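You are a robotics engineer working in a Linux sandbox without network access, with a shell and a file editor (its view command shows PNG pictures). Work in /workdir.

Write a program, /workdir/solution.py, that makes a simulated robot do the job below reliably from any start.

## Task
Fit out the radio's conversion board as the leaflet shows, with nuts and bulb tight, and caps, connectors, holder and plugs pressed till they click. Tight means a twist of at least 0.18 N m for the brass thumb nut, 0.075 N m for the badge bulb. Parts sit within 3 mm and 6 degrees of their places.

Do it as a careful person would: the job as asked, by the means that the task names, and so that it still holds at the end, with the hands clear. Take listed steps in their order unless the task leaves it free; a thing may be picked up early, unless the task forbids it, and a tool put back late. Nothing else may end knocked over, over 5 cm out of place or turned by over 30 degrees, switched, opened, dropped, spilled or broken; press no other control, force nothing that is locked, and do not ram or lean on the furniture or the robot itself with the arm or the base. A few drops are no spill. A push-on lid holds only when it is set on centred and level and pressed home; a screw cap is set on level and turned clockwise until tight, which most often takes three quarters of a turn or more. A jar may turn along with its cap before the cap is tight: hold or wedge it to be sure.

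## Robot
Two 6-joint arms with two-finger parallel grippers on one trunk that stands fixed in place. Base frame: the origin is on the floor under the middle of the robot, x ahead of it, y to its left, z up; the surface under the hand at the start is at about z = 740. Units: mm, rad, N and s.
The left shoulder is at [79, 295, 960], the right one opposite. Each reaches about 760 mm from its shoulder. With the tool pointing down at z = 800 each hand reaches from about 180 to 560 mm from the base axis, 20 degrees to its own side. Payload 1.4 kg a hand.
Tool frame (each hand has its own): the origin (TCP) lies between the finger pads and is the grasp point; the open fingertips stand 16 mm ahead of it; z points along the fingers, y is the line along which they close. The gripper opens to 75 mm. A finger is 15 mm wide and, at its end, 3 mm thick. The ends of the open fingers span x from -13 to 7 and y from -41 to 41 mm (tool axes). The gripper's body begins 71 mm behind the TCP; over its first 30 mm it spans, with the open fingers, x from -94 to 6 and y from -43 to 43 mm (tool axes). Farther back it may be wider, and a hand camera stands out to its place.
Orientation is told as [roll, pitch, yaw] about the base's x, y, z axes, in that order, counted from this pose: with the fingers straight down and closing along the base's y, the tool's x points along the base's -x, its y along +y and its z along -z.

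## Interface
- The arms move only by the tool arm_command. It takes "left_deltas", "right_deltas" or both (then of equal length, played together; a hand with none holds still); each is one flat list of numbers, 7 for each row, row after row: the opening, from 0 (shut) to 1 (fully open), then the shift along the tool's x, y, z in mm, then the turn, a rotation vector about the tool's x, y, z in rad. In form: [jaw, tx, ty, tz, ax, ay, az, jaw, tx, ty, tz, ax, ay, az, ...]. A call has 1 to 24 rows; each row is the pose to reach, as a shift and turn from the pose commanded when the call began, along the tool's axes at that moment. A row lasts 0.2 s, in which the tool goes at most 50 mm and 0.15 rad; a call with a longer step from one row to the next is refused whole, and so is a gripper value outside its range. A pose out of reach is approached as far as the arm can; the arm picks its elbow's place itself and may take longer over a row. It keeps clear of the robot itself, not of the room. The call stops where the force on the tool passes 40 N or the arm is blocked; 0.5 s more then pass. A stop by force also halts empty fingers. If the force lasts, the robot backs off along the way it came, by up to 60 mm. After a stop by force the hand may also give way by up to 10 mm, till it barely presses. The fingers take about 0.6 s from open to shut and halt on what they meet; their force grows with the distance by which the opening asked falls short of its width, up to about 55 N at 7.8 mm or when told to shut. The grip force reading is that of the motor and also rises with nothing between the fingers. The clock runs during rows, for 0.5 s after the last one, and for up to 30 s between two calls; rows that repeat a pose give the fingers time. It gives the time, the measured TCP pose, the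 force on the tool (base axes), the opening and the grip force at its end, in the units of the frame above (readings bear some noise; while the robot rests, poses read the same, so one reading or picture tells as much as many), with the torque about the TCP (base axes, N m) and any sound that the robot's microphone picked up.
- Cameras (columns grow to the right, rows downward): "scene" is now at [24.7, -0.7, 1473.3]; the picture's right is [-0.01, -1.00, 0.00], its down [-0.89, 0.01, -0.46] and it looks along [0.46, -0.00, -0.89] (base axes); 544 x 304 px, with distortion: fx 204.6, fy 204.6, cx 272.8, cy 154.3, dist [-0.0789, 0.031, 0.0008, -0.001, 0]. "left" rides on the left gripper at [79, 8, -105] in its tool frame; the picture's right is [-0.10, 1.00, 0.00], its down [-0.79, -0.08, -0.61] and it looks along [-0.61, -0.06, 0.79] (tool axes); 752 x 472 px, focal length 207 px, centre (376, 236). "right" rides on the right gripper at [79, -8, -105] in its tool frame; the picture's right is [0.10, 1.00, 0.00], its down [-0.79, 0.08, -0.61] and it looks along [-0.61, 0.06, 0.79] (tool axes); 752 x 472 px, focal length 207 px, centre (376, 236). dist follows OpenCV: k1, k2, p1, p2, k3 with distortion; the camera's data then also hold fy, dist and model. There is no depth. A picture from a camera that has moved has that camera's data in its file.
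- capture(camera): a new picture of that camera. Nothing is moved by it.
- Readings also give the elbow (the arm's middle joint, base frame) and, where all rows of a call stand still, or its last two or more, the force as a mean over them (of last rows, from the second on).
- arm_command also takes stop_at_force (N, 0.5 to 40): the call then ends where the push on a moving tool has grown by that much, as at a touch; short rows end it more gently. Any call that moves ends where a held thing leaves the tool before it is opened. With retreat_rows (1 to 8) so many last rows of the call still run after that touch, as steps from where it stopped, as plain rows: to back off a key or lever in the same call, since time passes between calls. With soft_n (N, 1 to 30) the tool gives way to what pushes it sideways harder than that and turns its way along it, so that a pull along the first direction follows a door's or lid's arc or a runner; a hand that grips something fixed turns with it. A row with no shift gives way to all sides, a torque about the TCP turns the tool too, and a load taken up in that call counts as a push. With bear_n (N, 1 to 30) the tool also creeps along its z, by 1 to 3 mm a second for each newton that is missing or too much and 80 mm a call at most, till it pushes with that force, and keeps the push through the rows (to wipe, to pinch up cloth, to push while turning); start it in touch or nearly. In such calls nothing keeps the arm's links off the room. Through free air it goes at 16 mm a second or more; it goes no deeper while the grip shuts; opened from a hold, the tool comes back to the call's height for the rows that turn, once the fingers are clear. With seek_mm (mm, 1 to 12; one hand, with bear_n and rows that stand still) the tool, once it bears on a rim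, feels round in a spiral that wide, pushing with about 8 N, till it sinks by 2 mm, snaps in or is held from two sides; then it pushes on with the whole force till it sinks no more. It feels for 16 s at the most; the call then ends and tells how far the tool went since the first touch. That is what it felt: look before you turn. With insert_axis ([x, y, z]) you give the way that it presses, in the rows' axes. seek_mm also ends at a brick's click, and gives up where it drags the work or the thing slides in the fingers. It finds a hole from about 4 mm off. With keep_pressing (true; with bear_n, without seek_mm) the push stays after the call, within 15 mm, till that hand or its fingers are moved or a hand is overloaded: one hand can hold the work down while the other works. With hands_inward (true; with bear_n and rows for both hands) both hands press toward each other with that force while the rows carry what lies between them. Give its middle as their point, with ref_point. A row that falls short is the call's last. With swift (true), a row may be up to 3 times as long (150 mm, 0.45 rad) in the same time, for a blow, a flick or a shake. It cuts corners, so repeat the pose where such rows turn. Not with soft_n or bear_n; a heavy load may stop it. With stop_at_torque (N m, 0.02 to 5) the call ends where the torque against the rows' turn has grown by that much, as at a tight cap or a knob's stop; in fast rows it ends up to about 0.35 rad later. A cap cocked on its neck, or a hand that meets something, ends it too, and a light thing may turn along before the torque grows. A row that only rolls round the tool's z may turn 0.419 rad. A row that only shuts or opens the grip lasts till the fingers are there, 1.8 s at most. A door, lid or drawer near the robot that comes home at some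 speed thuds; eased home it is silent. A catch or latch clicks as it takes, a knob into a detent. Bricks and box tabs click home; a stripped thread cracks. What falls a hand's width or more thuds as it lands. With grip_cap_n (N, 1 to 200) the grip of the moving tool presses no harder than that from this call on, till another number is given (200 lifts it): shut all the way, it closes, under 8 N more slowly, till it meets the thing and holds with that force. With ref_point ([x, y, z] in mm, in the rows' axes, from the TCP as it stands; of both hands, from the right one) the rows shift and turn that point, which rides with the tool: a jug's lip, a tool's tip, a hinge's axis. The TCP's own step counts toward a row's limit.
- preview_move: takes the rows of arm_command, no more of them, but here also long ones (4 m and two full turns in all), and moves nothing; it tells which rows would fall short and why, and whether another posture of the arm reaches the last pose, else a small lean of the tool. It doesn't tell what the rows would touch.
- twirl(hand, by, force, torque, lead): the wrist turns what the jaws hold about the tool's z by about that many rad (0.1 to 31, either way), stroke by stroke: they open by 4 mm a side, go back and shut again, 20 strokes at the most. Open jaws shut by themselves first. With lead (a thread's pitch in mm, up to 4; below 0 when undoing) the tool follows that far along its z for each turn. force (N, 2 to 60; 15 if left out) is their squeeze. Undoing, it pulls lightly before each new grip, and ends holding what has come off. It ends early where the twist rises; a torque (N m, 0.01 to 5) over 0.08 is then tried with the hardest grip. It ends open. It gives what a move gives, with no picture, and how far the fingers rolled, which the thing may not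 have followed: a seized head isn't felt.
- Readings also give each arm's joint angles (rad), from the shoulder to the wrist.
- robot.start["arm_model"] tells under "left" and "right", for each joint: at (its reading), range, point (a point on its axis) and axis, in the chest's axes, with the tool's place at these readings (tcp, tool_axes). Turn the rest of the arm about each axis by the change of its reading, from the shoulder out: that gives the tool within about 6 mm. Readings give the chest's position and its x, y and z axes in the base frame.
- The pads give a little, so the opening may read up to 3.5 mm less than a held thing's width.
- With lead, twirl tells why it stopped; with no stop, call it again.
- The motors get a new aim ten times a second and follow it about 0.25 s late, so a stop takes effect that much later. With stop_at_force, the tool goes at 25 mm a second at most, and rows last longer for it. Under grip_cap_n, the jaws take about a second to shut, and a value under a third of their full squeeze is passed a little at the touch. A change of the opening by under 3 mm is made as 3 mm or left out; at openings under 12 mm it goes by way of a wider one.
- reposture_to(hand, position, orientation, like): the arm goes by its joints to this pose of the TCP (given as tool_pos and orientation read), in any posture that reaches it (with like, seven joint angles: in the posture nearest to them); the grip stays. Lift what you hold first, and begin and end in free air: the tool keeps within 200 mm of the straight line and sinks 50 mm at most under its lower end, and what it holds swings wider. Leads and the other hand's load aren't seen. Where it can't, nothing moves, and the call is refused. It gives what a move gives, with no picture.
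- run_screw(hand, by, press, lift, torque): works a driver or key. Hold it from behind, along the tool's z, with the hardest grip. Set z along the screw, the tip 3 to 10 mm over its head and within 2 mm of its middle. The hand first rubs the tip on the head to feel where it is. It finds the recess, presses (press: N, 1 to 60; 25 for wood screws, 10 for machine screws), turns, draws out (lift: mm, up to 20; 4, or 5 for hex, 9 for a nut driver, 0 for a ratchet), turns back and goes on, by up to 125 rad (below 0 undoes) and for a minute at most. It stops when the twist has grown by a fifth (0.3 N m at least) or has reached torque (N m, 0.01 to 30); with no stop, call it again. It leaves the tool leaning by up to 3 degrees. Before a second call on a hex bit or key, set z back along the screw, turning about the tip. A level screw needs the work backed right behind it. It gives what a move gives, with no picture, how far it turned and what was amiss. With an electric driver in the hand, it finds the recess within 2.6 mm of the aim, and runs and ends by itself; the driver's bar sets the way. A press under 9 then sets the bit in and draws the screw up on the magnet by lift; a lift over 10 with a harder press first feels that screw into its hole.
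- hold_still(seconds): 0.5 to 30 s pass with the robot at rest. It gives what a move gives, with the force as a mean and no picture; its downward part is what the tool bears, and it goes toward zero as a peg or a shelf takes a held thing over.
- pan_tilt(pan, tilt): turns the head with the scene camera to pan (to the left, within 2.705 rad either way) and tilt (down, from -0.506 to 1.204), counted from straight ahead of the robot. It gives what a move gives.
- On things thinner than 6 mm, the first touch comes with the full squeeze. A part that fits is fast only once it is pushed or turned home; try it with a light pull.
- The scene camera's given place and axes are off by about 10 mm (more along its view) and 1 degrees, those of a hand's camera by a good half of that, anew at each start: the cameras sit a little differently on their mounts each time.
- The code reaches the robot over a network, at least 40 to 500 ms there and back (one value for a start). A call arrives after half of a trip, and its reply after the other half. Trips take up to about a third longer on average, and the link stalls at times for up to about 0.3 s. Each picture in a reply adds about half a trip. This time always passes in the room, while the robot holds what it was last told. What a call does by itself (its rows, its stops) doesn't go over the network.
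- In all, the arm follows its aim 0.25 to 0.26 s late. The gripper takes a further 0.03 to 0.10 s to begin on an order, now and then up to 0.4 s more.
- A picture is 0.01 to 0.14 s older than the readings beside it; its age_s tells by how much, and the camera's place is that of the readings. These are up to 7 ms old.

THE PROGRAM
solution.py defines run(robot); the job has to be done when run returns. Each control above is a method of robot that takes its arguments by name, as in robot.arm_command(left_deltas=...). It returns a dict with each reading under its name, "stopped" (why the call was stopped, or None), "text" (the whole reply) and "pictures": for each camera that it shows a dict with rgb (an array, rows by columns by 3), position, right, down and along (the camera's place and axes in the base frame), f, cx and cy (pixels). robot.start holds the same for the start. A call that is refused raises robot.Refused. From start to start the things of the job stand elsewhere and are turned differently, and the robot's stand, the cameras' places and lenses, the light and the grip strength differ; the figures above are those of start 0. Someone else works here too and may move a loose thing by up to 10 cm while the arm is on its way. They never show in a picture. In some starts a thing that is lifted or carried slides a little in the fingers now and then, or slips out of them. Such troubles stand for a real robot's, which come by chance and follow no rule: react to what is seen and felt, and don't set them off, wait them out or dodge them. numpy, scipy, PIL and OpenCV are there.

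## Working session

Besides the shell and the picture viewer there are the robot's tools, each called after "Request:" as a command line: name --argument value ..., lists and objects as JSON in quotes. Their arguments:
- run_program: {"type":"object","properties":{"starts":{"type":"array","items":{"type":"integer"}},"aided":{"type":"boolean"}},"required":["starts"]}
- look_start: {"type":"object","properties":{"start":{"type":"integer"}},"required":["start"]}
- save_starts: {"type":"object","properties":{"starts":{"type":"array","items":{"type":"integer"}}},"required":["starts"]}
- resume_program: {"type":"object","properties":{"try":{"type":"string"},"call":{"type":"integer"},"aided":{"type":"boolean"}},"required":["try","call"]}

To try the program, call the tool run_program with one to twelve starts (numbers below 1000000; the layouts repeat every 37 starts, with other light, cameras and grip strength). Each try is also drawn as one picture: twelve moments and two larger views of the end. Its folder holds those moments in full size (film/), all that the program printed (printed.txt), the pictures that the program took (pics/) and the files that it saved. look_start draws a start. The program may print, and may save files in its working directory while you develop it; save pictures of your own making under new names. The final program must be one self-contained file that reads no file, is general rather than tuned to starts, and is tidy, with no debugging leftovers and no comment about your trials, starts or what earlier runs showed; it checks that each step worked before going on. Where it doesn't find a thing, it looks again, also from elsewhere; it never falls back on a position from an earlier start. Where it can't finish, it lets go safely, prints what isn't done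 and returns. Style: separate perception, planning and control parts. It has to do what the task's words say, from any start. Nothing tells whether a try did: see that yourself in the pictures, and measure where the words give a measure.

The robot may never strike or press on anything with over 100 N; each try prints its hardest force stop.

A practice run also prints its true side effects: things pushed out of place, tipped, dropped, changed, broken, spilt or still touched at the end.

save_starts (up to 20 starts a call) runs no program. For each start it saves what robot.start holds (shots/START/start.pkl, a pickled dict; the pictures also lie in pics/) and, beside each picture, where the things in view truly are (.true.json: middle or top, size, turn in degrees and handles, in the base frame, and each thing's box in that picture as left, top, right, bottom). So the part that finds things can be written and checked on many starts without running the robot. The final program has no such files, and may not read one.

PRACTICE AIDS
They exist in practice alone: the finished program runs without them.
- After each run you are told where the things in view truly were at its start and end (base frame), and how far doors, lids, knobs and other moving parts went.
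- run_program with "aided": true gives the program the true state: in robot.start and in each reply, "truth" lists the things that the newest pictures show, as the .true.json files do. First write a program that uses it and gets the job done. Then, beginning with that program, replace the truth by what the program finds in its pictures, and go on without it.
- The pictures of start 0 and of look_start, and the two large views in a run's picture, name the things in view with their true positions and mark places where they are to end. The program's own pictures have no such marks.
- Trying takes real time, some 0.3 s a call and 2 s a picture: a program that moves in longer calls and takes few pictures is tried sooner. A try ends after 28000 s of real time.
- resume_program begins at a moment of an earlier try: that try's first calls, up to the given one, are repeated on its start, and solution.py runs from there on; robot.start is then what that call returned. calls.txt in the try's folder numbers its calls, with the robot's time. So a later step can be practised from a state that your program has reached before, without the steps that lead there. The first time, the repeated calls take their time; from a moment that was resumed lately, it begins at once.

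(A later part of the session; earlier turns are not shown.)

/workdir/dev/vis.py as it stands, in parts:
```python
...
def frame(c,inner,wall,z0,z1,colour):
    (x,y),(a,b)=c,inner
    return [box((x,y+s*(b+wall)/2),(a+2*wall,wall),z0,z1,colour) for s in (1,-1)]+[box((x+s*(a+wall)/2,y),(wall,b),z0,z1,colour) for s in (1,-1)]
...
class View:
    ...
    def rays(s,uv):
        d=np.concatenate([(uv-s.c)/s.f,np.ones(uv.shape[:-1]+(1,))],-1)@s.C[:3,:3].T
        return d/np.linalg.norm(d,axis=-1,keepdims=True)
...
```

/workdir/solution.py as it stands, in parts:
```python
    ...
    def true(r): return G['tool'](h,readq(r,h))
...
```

View /workdir/v/a.png

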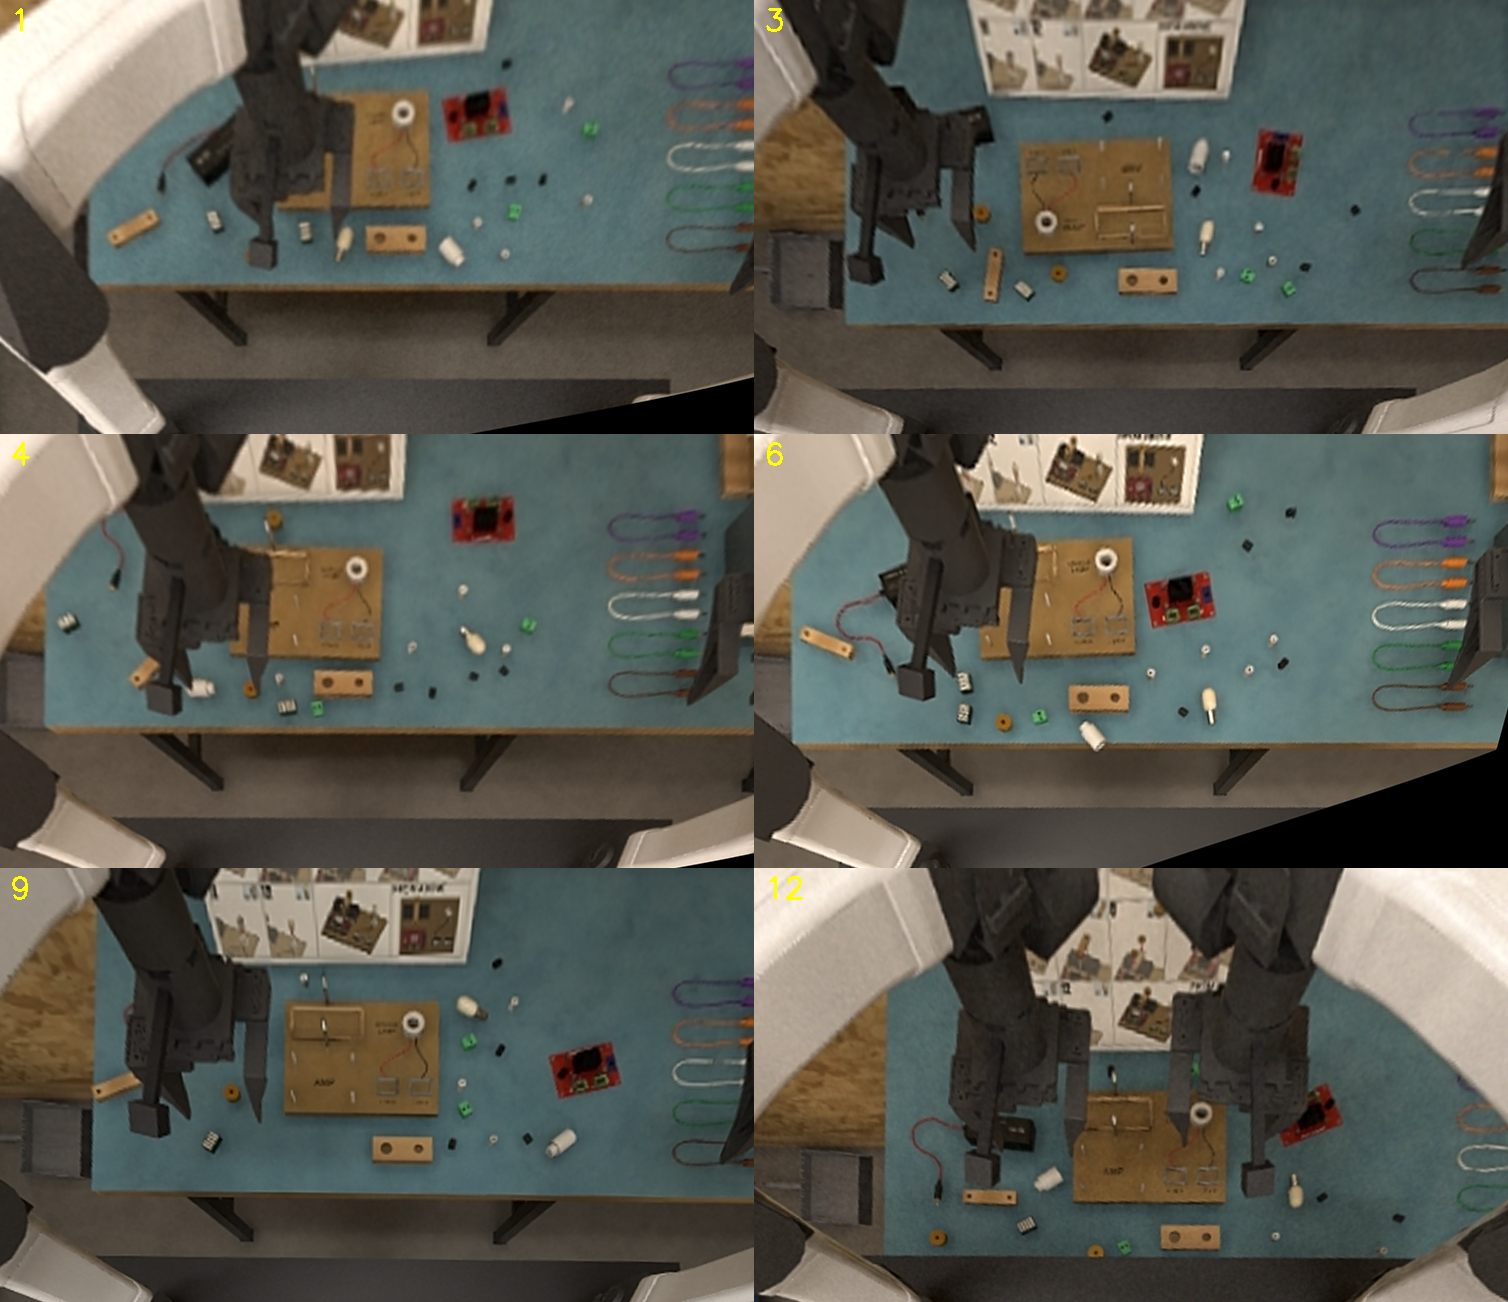

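```bash
mkdir -p /workdir/src && cd /workdir/src && cat > a_geometry.py <<'E'
"""Fits out the radio's conversion board in the order of its leaflet.

Geometry and models   poses, the arms' kinematics, shapes of the gripper and the parts
Perception            one Kalman filter over arms and things, fed by model edges in pictures
Planning              grasps, regrasps on the mat, viewpoints and free paths
Control               moving, gripping, setting in, pressing and screwing
Job                   the leaflet's steps, each checked before the next

Units are mm, rad and N. A pose is a 4 x 4 matrix, a twist is (shift, rotation vector).
"""
from dataclasses import dataclass

import cv2
import numpy as np
from numpy.linalg import inv, norm
from scipy import ndimage
from scipy.spatial import ConvexHull
from scipy.spatial.transform import Rotation

# ======================================================================================
# Geometry
# ======================================================================================

TABLE = 740.0
DEG = np.pi / 180
UP = np.array([0.0, 0.0, 1.0])
FINGERS_DOWN = np.diag([-1.0, 1.0, -1.0])


def rot(axis, angle):
    """Rotation matrices about "x", "y" or "z"; angle may be an array."""
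    k = "xyz".index(axis)
    i, j = (k + 1) % 3, (k + 2) % 3
    R = np.zeros(np.shape(angle) + (3, 3))
    R[..., k, k] = 1
    R[..., i, i] = R[..., j, j] = np.cos(angle)
    R[..., j, i] = np.sin(angle)
    R[..., i, j] = -R[..., j, i]
    return R


def pose(R=np.eye(3), p=(0, 0, 0)):
    M = np.zeros(np.broadcast_shapes(np.shape(R)[:-2], np.shape(p)[:-1]) + (4, 4))
    M[..., :3, :3], M[..., :3, 3], M[..., 3, 3] = R, p, 1
    return M


def shifted(M, by):
    return pose(M[..., :3, :3], M[..., :3, 3] + by)


def apply(M, points):
    """Points of the frame M, in the frame that M is given in."""
    points = np.asarray(points, float)
    origin = M[..., :3, 3] if points.ndim == 1 else M[..., None, :3, 3]
    return points @ np.swapaxes(M[..., :3, :3], -1, -2) + origin


def twist(x, centre=np.zeros(3)):
    R = Rotation.from_rotvec(x[3:]).as_matrix()
    return pose(R, x[:3] + centre - R @ centre)


def untwist(M, centre=np.zeros(3)):
    return np.r_[apply(M, centre) - centre, Rotation.from_matrix(M[:3, :3]).as_rotvec()]


def adjoint(M):
    """Takes small twists of the frame M to the frame that M is given in."""
    R = M[:3, :3]
    return np.block([[R, np.cross(M[:3, 3], R.T).T], [np.zeros((3, 3)), R]])


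def tool_axes(yaw, tilt):
    """Fingers closing level; a positive tilt points them outward along the yaw."""
    return rot("z", yaw) @ rot("y", -np.asarray(tilt, float)) @ FINGERS_DOWN


def unit(v):
    return v / (norm(v, axis=-1, keepdims=True) + 1e-12)


# Nominal kinematics; side is 1 for the left arm and -1 for its mirror image.
JOINT_LOW = np.array([-2.583, -1.535, 0.035, -1.535, 0.035, -2.059])
JOINT_HIGH = np.array([3.019, 2.059, 3.054, 1.535, 3.106, 2.059])
UPPER_ARM, FOREARM, WRIST_LINK = 264.0, np.array([245.0, 0.0, 60.0]), 74.0
WRIST_TO_TCP = np.array([44.0, 0.0, 166.3])


def shoulder(side):
    return np.array([60.0, 300.0 * side, 960.0])


def chain(side, q):
    """Tool pose, and a point on and the direction of each joint's axis."""
    R1 = rot("z", -side * q[0])
    R2 = R1 @ rot("y", q[1])
    R3 = R2 @ rot("y", q[2] - np.pi / 2)
    R4 = R3 @ rot("y", q[3] - np.pi / 2)
    R5 = R4 @ rot("x", side * (q[4] - np.pi / 2))
    R6 = R5 @ rot("z", side * q[5]) @ FINGERS_DOWN
    points = np.cumsum([shoulder(side), 20 * R1[:, 0], UPPER_ARM * R2[:, 2], R3 @ FOREARM,
                        -WRIST_LINK * R4[:, 2], np.zeros(3)], axis=0)
    axes = np.array([-side * UP, *[R1[:, 1]] * 3, side * R4[:, 0], side * R5[:, 2]])
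    return pose(R6, points[5] + R6 @ WRIST_TO_TCP), points, axes


def solve_joints(side, M):
    """Joint angles for tool poses, and the elbow's bend (negative out of reach)."""
    R = M[..., :3, :3]
    x, y, z = np.moveaxis(M[..., :3, 3] - R @ WRIST_TO_TCP - shoulder(side), -1, 0)
    bearing = np.arctan2(y, x)
    Q = rot("z", -bearing) @ R @ FINGERS_DOWN
    pitch = np.arctan2(Q[..., 0, 2], Q[..., 2, 2])
    out, up = np.hypot(x, y) - 20 + WRIST_LINK * np.sin(pitch), z + WRIST_LINK * np.cos(pitch)
    fore = norm(FOREARM)
    cosine = (out ** 2 + up ** 2 - UPPER_ARM ** 2 - fore ** 2) / (2 * UPPER_ARM * fore)
    bend = np.arccos(np.clip(cosine, -1, 1))
    lift = np.arctan2(out, up) - np.arctan2(fore * np.sin(bend), UPPER_ARM + fore * np.cos(bend))
    elbow = bend + np.arctan2(FOREARM[2], FOREARM[0])
    q = np.stack([-side * bearing, lift, elbow, pitch + np.pi - lift - elbow,
                  np.pi / 2 + side * np.arcsin(np.clip(-Q[..., 1, 2], -1, 1)),
                  side * np.arctan2(Q[..., 1, 0], Q[..., 1, 1])], -1)
    return q, np.where(cosine > 1, 1 - cosine, bend)


E
cat > b_models.py <<'E'
# ======================================================================================
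# Models
# ======================================================================================

# Colours of level faces, in a picture scaled so that the mat has the colour MAT.
MAT = (78, 112, 116)
WHITE, CREAM, BLACK, GREY = (225, 205, 185), (215, 190, 135), (38, 34, 31), (52, 48, 44)
GREEN, DARK_GREEN, RED, BLUE = (90, 170, 90), (35, 60, 35), (150, 35, 22), (40, 35, 70)
WOOD, MDF, BRASS, STEEL = (195, 145, 90), (135, 100, 52), (165, 115, 25), (140, 125, 105)


class Solid:
    """A convex piece of a model: it can be hit by rays, outlined and kept clear of."""

    def __init__(self, corners, colour, sharp=True, shade=0.44):
        self.corners = np.array(corners, float)
        self.low, self.high = self.corners.min(0), self.corners.max(0)
        self.middle, self.radius = (self.low + self.high) / 2, norm(self.high - self.low) / 2
        self.colour, self.sharp, self.shade = np.array(colour, float), sharp, shade
        self.bulky = (self.high - self.low).min() > 0.6


class Prism(Solid):
    """The convex hull of some corners."""

    def __init__(self, corners, colour, **looks):
        super().__init__(corners, colour, **looks)
        hull = ConvexHull(self.corners)
        planes = hull.equations.round(6) + 0.0
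        self.planes = np.unique(planes, axis=0)
        self.ridges = [self.corners[np.delete(face, k)]
                       for i, face in enumerate(hull.simplices)
                       for k, j in enumerate(hull.neighbors[i])
                       if j > i and planes[i, :3] @ planes[j, :3] < 0.99]

    def hit(self, origin, rays):
        slope = rays @ self.planes[:, :3].T
        t = -(self.planes[:, :3] @ origin + self.planes[:, 3]) / np.where(slope == 0, 1e-9, slope)
        entries = np.where(slope < 0, t, -np.inf)
        first = entries.max(1)
        inside = (first > 0) & (first <= np.where(slope < 0, np.inf, t).min(1))
        return np.where(inside, first, np.inf), self.planes[entries.argmax(1), :3]

    def outline(self, eye, step):
        for a, b in self.ridges:
            yield from _dots_on_line(a, b, step)

    def distance(self, points):
        beyond = np.maximum(self.low - points, points - self.high)
        return np.maximum((points @ self.planes[:, :3].T + self.planes[:, 3]).max(-1),
                          norm(np.maximum(beyond, 0), axis=-1) + np.minimum(beyond.max(-1), 0))


class Cone(Solid):
    """An upright frustum between two (height, radius) rings."""

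    def __init__(self, xy, foot, top, colour, **looks):
        self.centre = np.array([*xy, 0.0])
        (self.z0, self.r0), (self.z1, self.r1) = foot, top
        self.flare = (self.r1 - self.r0) / (self.z1 - self.z0)
        super().__init__([self.centre + (r * np.cos(a), r * np.sin(a), z)
                          for z, r in (foot, top) for a in np.arange(12) * np.pi / 6],
                         colour, **looks)

    def hit(self, origin, rays):
        o = origin - self.centre
        r, rise = self.r0 + self.flare * (o[2] - self.z0), self.flare * rays[:, 2]
        a, b = (rays[:, :2] ** 2).sum(1) - rise ** 2 + 1e-12, rays[:, :2] @ o[:2] - r * rise
        root = b * b - a * (o[:2] @ o[:2] - r * r)
        t = (-b - np.sqrt(np.maximum(root, 0))) / a
        p = o + t[:, None] * rays
        t[(root <= 0) | (t <= 0) | (p[:, 2] < self.z0) | (p[:, 2] > self.z1)] = np.inf
        normals = unit(unit(p * (1, 1, 0)) - self.flare * UP)
        if not self.z0 <= o[2] <= self.z1:
            z, r, way = (self.z1, self.r1, 1) if o[2] > self.z1 else (self.z0, self.r0, -1)
            to_end = (z - o[2]) / (rays[:, 2] + 1e-12)
            on_end = (to_end > 0) & (norm(o[:2] + to_end[:, None] * rays[:, :2], axis=1) <= r)
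            t[on_end], normals[on_end] = to_end[on_end], way * UP
        return t, normals

    def outline(self, eye, step):
        for z, r in ((self.z1, self.r1), (self.z0, self.r0))[:1 + self.bulky]:
            if r > step / 2:
                n = int(np.clip(2 * np.pi * r / step, 8, 32))
                spokes = rot("z", np.arange(n) * 2 * np.pi / n)
                yield self.centre + r * spokes[:, :, 0] + z * UP, spokes[:, :, 1]
        e = eye - self.centre
        cosine = (self.r0 + self.flare * (e[2] - self.z0)) / norm(e[:2])
        if abs(cosine) < 1:
            for u in rot("z", np.arctan2(e[1], e[0]) + np.arccos(cosine) * np.r_[1, -1])[:, :, 0]:
                yield from _dots_on_line(self.centre + u * self.r0 + self.z0 * UP,
                                         self.centre + u * self.r1 + self.z1 * UP, step)

    def distance(self, points):
        p = points - self.centre
        out = norm(p[..., :2], axis=-1) - max(self.r0, self.r1)
        over = np.maximum(self.z0 - p[..., 2], p[..., 2] - self.z1)
        return np.where((out > 0) & (over > 0), np.hypot(out, over), np.maximum(out, over))


def _dots_on_line(a, b, step):
    length = norm(b - a)
    if length > 0.8 * step:
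        n = min(int(length / step) + 1, 24)
        yield a + np.outer((np.arange(n) + 0.7) / (n + 0.4), b - a), np.tile(unit(b - a), (n, 1))


def slab(xy, size, z0, z1):
    return [(xy[0] + i * size[0] / 2, xy[1] + j * size[1] / 2, z)
            for i in (-1, 1) for j in (-1, 1) for z in (z0, z1)]


def block(xy, size, z0, z1, colour, **looks):
    return Prism(slab(xy, size, z0, z1), colour, **looks)


def rod(xy, radius, z0, z1, colour, **looks):
    return Cone(xy, (z0, radius), (z1, radius), colour, **looks)


def hole(xy, radius, z, colour):
    return rod(xy, radius, z - 0.05, z + 0.05, colour)


def lathe(profile, colour, **looks):
    return [Cone((0, 0), a, b, colour, **looks) for a, b in zip(profile, profile[1:]) if b[0] > a[0]]


def fence(xy, inner, wall, z0, z1, colour):
    (x, y), (a, b) = xy, inner
    return ([block((x, y + s * (b + wall) / 2), (a + 2 * wall, wall), z0, z1, colour) for s in (1, -1)]
            + [block((x + s * (a + wall) / 2, y), (wall, b), z0, z1, colour) for s in (1, -1)])


# One finger by levels along the tool's z: (z, rear edge, thickness); the front edge is at x = 6.
FINGER = np.array([(14.5, -5, 3), (0, -16, 5), (-27, -40, 11), (-44, -60, 17), (-62, -94, 22)])
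FINGER_FRONT, FULL_GAP = 6.0, 75.0
FINGER_SOLIDS = [Prism([(x, y, z) for z, rear, thick in levels for x in (FINGER_FRONT, rear)
                        for y in (0, thick)], GREY) for levels in (FINGER[:3], FINGER[2:])]
PALM_SOLIDS = [block((-44, 0), (100, 90), -100, -62, GREY)]


def _finger_balls():
    for z in (13, 10.5, 7.5, 4, 0, -5, -11, -18, -26, -35, -45, -55):
        rear, thick = (np.interp(-z, -FINGER[:, 0], FINGER[:, k]) for k in (1, 2))
        r = thick / 2
        for x in np.linspace(FINGER_FRONT - r, rear + r, int((FINGER_FRONT - rear) / thick) + 2):
            yield x, r, z, r


FINGER_BALLS = np.array(list(_finger_balls()))
PALM_BALLS = np.array(
    [(x, y, z, 10) for x in np.linspace(-85, -3, 6) for y in np.linspace(-36, 36, 5) for z in (-71, -92)]
    + [(-44, 0, z, 36) for z in (-125, -165, -205, -240)]
    + [(x, 0, -126, 13) for x in (10, 30, 50)] + [(86, y, -115, 20) for y in (-8, 8)])


def gripper_balls(gap):
    """Spheres (x, y, z, radius) that fill the gripper, in the tool frame."""
    finger = FINGER_BALLS + (0, gap / 2, 0, 0)
    return np.vstack([finger, finger * (1, -1, 1, 1), PALM_BALLS])


def gripper_bodies(tool, gap):
    mirror = np.diag([1.0, -1.0, 1.0, 1.0])
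    finger = pose(p=(0, gap / 2, 0))
    return [(FINGER_SOLIDS, tool @ finger), (FINGER_SOLIDS, tool @ mirror @ finger), (PALM_SOLIDS, tool)]


@dataclass(frozen=True)
class Grip:
    """Where a part is held: the fingers close along its "x" or "y" over `point`,
    which then lies `depth` ahead of the TCP."""
    axis: str
    width: float
    point: tuple
    depth: float


UPRIGHT, UPSIDE_DOWN, ON_SIDE = np.eye(3), rot("x", np.pi), rot("y", np.pi / 2)
ON_BACK, ON_FACE, ON_OTHER_SIDE = rot("x", -np.pi / 2), rot("x", np.pi / 2), rot("y", -np.pi / 2)


@dataclass(eq=False)
class Kind:
    """A kind of thing. Its frame stands at the middle of its foot, as it is fitted."""
    name: str
    solids: list
    count: int = 1
    rests: tuple = (UPRIGHT,)   # the ways in which it can lie, the usual one first
    turns: int = 1              # how often it looks the same in a turn about z; 0 if round
    grips: tuple = ()
    squeeze: float = 40.0
    entry: float = 0.0          # how deep it goes into its place
    self_righting: float = 0.0  # the lean from which it safely settles upright

    def __post_init__(self):
        self.corners = np.vstack([s.corners for s in self.solids])
        self.low, self.high = self.corners.min(0), self.corners.max(0)
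        self.middle = (self.low + self.high) / 2
        self.radius = norm(self.corners - self.middle, axis=1).max()

    def resting(self, R, xy, floor=TABLE):
        """The pose with axes R and the middle over xy, touching the floor."""
        middle, lowest = R @ self.middle, (R[..., 2, :] @ self.corners.T).min(-1)
        return pose(R, (np.asarray(xy) @ np.eye(2, 3) - middle) * (1, 1, 0)
                    + np.multiply.outer(floor - lowest, UP))


BOARD_TOP, POST_TOP, STUD_TOP, PCB = 15.0, 41.0, 75.0, 1.6
AMP_AT, TRAY_AT, SEAT_AT = np.array([-62.65, -44.9]), np.array([-58.5, 52.5]), (86, 50.5)
CLIPS_AT, STUDS_AT = [(44, -52), (100, -52)], [TRAY_AT + (0, y) for y in (34, -34)]
AMP_HOLES = [(x, y) for y in (32, -32) for x in (-49, 49)]
SOCKETS_AT, JACK_AT = [(-18, -27), (18, -27)], (-42, 0)

BOARD = Kind("board", [
    block((0, 0), (260, 190), 3, BOARD_TOP, MDF),
    *[rod(AMP_AT + xy, 1.8, BOARD_TOP, POST_TOP, WHITE) for xy in AMP_HOLES],
    *[rod(xy, 2.7, BOARD_TOP, STUD_TOP, STEEL, sharp=False) for xy in STUDS_AT],
    *fence(TRAY_AT, (113, 44.5), 4.2, BOARD_TOP, 20.6, (165, 120, 72)),
    *[s for xy in CLIPS_AT for s in fence(xy, (31, 21), 3, BOARD_TOP, 20, (135, 128, 122))],
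    rod(SEAT_AT, 18, BOARD_TOP, 27, WHITE), hole(SEAT_AT, 9.1, 27, (100, 85, 65))])
LEAFLET = Kind("leaflet", [
    Prism([(x, y, z) for x, z in ((0, 0), (0, 6), (157, 257), (175, 0)) for y in (-212, 212)],
          WHITE, shade=0.1)])
STAND = Kind("stand", [
    block((0, 0), (40, 100), 0, 17, WOOD),
    hole((0, 27), 9.75, 17, (120, 90, 55)), hole((0, -27), 7.5, 17, (120, 90, 55))])
SPACER = Kind("spacer", [
    rod((0, 0), 6, 0, 14, WHITE), *[hole((0, 0), 2.3, z, (90, 85, 75)) for z in (0, 14)]],
    count=4, rests=(UPRIGHT, ON_SIDE), turns=0, grips=(Grip("y", 12, (0, 0, 8), 9),),
    entry=26, self_righting=25 * DEG)
AMP = Kind("amplifier", [
    block((0, 0), (110, 76), 0, PCB, RED), *[hole(xy, 2.45, PCB, MAT) for xy in AMP_HOLES],
    block((0, 9), (38, 26), PCB, 23, (16, 14, 12)), block((46, 0), (15.4, 28.5), PCB, 2.1, BLUE),
    rod(JACK_AT, 7, PCB, 13, BLACK), hole(JACK_AT, 3.5, 13, (8, 6, 6)),
    *[s for xy in SOCKETS_AT for s in fence(xy, (15.8, 10.8), 2.2, PCB, 8.6, GREEN)],
    *[rod((x, y), 4, PCB, 9.7, STEEL) for x in (-27, 27) for y in (-11, 24.3)]],
    grips=(Grip("y", 26, (0, 9, 15), 6), Grip("x", 38, (0, 7, 17), 8)), squeeze=50, entry=12)
CAP = Kind("cap", [
    *lathe([(0, 5.9), (13.1, 5.9), (15, 4)], BLACK), hole((0, 0), 2.7, 0, (8, 7, 6))],
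    count=4, rests=(ON_SIDE, UPRIGHT, UPSIDE_DOWN), turns=0, grips=(Grip("y", 12, (0, 0, 7.5), 9.5),),
    squeeze=55, entry=10.4, self_righting=25 * DEG)
TERMINAL = Kind("terminal block", [
    block((0, 0), (15.2, 10.2), 0, 7, GREEN), block((0, 0), (17, 13), 7, 22, GREEN),
    *[block((x, -6.5), (4, 0.1), 10, 15, (35, 50, 25)) for x in (-4, 4)],
    *[hole((x, 0), 2.5, 22, STEEL) for x in (-4, 4)]],
    count=2, rests=(ON_BACK, ON_FACE, UPRIGHT, ON_SIDE, ON_OTHER_SIDE, UPSIDE_DOWN),
    grips=(Grip("x", 17, (0, 0, 15), 9), Grip("y", 13, (0, 0, 15), 9)),
    squeeze=55, entry=7, self_righting=10 * DEG)
SUPPLY = Kind("power supply", [
    Prism(slab((0, 0), (110, 43), 3, 29) + slab((0, 0), (104, 37), 0, 32), BLACK),
    block((-60, 0), (10, 7.5), 13, 20.5, BLACK)],
    grips=tuple(Grip("y", 43, (x, 0, 21), 3) for x in (0, -17, 17, -28, 28)), squeeze=55, entry=5.6)
BAR = Kind("clamp bar", [
    block((0, 0), (22, 90), 0, 12, WOOD),
    *[hole((0, y), 3.65, z, (60, 50, 35)) for y in (-34, 34) for z in (0, 12)]],
    rests=(UPRIGHT, ON_SIDE), turns=2, grips=(Grip("x", 22, (0, 0, 6.5), 9.5),), entry=28)
NUT = Kind("thumb nut", [
    *lathe([(0, 7.7), (7, 7.7), (7, 13), (15, 13)], BRASS),
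    *[hole((0, 0), 3, z, (50, 45, 25)) for z in (0, 15)]],
    count=2, rests=(UPRIGHT, UPSIDE_DOWN), turns=0, grips=(Grip("y", 26, (0, 0, 11), 8),), entry=16)
PLUG = Kind("plug", [
    rod((0, 0), 2.75, 0, 9, STEEL, sharp=False),
    *lathe([(9, 5.8), (30.5, 5.8), (30.5, 4.2), (40.5, 2.4)], BLACK)],
    rests=(ON_SIDE,), turns=0, grips=(Grip("y", 11.6, (0, 0, 21), 9.5),), squeeze=55, entry=9)
LEVER = Kind("lever connector", [
    block((0, 0), (30, 20), 0, 12.5, DARK_GREEN),
    *[block((5.67 * i, 0), (4.3, 16.3), 12.5, 14, WHITE) for i in range(-2, 3)]],
    count=2, rests=(UPRIGHT, ON_BACK, ON_SIDE, UPSIDE_DOWN), turns=2,
    grips=(Grip("y", 20, (0, 0, 9.5), 11), Grip("x", 30, (0, 0, 9.5), 11)), squeeze=55, entry=5)
HOLDER = Kind("lamp holder", [
    *lathe([(0, 9), (11, 9), (11, 13.1), (45.3, 13.1)], WHITE, shade=0.3),
    hole((0, 0), 6.3, 45.3, (140, 125, 110))],
    rests=(ON_SIDE, UPRIGHT, UPSIDE_DOWN), turns=0, grips=(Grip("y", 26, (0, 0, 30), 4),),
    squeeze=55, entry=11, self_righting=8 * DEG)
BULB = Kind("bulb", [
    rod((0, 0), 5.9, 0, 20.4, STEEL, sharp=False),
    *lathe([(20.4, 6.9), (26.6, 11.2), (46.3, 11.2), (52.6, 8.6), (56, 3.2)], CREAM, shade=0.1)],
    rests=(ON_SIDE,), turns=0, grips=(Grip("y", 22.4, (0, 0, 37), 5.5),), squeeze=20, entry=18)

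LOOSE_KINDS = (AMP, SUPPLY, STAND, BAR, HOLDER, BULB, LEVER, NUT, TERMINAL, PLUG, SPACER, CAP)


E
cd /workdir && python3 - <<'E'
import pickle,json,glob,numpy as np
for s in range(20):
    d=pickle.load(open(f'shots/{s}/start.pkl','rb')); t=json.load(open(glob.glob(f'shots/{s}/pics/*scene*.true.json')[0]))
    t=t if isinstance(t,list) else t['things']
    b=[x for x in t if 'board' in x['name']]
    print(s,b[0]['centre'] if b else None,b[0]['yaw'] if b else None,b[0]['size'] if b else None,d['chest position'],np.round(d['left_tool_pos']),np.round(d['right_tool_pos']),d['head pan, tilt'])
print([k for k in d])
E
```

```text
0 [476.0, 76.0, 778.0] -93.0 [260.0, 190.0, 75.0] [0.1, -0.1, 959.9] [321. 231. 970.] [ 291. -415.  969.] [-0.009, 1.091]
1 [569.0, 34.0, 778.0] -89.0 [260.0, 190.0, 75.0] [0.0, -0.3, 960.0] [322.  89. 971.] [ 253. -472.  969.] [0.204, 0.923]
2 [507.0, 99.0, 778.0] -91.0 [260.0, 190.0, 75.0] [-0.1, 0.1, 960.0] [ 277.  189. 1028.] [ 279. -438.  970.] [0.129, 0.997]
3 [518.0, 48.0, 778.0] 92.0 [260.0, 190.0, 75.0] [0.0, -0.1, 960.1] [323. 228. 972.] [ 278. -439. 1008.] [0.052, 0.927]
4 [562.0, 125.0, 778.0] -92.0 [260.0, 190.0, 75.0] [-0.2, 0.1, 960.0] [ 286.  175. 1004.] [ 290. -422.  970.] [0.176, 1.0]
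5 [475.0, -20.0, 778.0] -90.0 [260.0, 190.0, 75.0] [-0.1, -0.2, 960.0] [266.  67. 970.] [ 327. -221.  971.] [-0.182, 1.079]
6 [537.0, 132.0, 778.0] -88.0 [260.0, 190.0, 75.0] [0.1, -0.2, 960.1] [286. 173. 997.] [ 291. -412.  969.] [0.333, 0.953]
7 [507.0, 44.0, 778.0] -89.0 [260.0, 190.0, 75.0] [0.2, 0.0, 960.1] [335. 208. 971.] [ 278. -437. 1003.] [0.218, 1.175]
8 [544.0, 40.0, 778.0] -94.0 [260.0, 190.0, 75.0] [0.0, -0.0, 960.0] [ 292.  161. 1020.] [ 262. -458. 1020.] [0.26, 0.981]
9 [525.0, 30.0, 778.0] -90.0 [260.0, 190.0, 75.0] [-0.0, -0.1, 960.0] [ 290.  164. 1011.] [ 268. -456.  969.] [-0.016, 0.998]
10 [525.0, 30.0, 778.0] -90.0 [260.0, 190.0, 75.0] [0.1, 0.2, 960.2] [296. 155. 970.] [ 275. -440.  968.] [-0.133, 1.031]
11 [522.0, 127.0, 778.0] -91.0 [260.0, 190.0, 75.0] [0.0, 0.2, 959.9] [ 277.  186. 1022.] [ 292. -408.  994.] [0.098, 0.997]
12 [375.0, -20.0, 778.0] -90.0 [260.0, 190.0, 75.0] [-0.0, -0.1, 960.0] [ 251.  105. 1014.] [ 257.  -96. 1021.] [-0.145, 1.107]
13 [498.0, -21.0, 778.0] -91.0 [260.0, 190.0, 75.0] [0.0, -0.1, 960.1] [ 259.   84. 1015.] [ 302. -143.  970.] [-0.065, 1.063]
14 [578.0, 92.0, 778.0] -89.0 [260.0, 190.0, 75.0] [0.1, -0.1, 959.9] [315. 238. 998.] [320. -96. 972.] [0.188, 1.028]
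15 [569.0, -34.0, 778.0] -87.0 [260.0, 190.0, 75.0] [0.1, 0.2, 960.0] [315. 110. 971.] [ 254. -470.  969.] [0.028, 0.93]
16 [525.0, -70.0, 778.0] -90.0 [260.0, 190.0, 75.0] [0.1, -0.1, 959.9] [ 265.   64. 1013.] [ 232. -494.  971.] [0.059, 1.166]
17 [593.0, 141.0, 778.0] -91.0 [260.0, 190.0, 75.0] [0.1, -0.1, 959.9] [337. 208. 970.] [ 277. -433.  968.] [0.312, 0.934]
18 [490.0, -130.0, 778.0] -93.0 [260.0, 190.0, 75.0] [0.0, 0.1, 959.8] [264.  68. 971.] [ 334. -210.  971.] [-0.024, 0.984]
19 [525.0, 80.0, 778.0] -90.0 [260.0, 190.0, 75.0] [-0.1, 0.1, 960.1] [ 283.  176. 1002.] [ 308. -130.  970.] [0.119, 1.023]
['stopped', 'text', 'clock', 'left_tool_pos', 'left_orientation', 'left_force', 'left_moment', 'left_finger_gap', 'left_grip_force', 'left_joint angles', 'left_elbow', 'right_tool_pos', 'right_orientation', 'right_force', 'right_moment', 'right_finger_gap', 'right_grip_force', 'right_joint angles', 'right_elbow', 'chest position', 'chest axes', 'head pan, tilt', 'pictures', 'arm_model']
```

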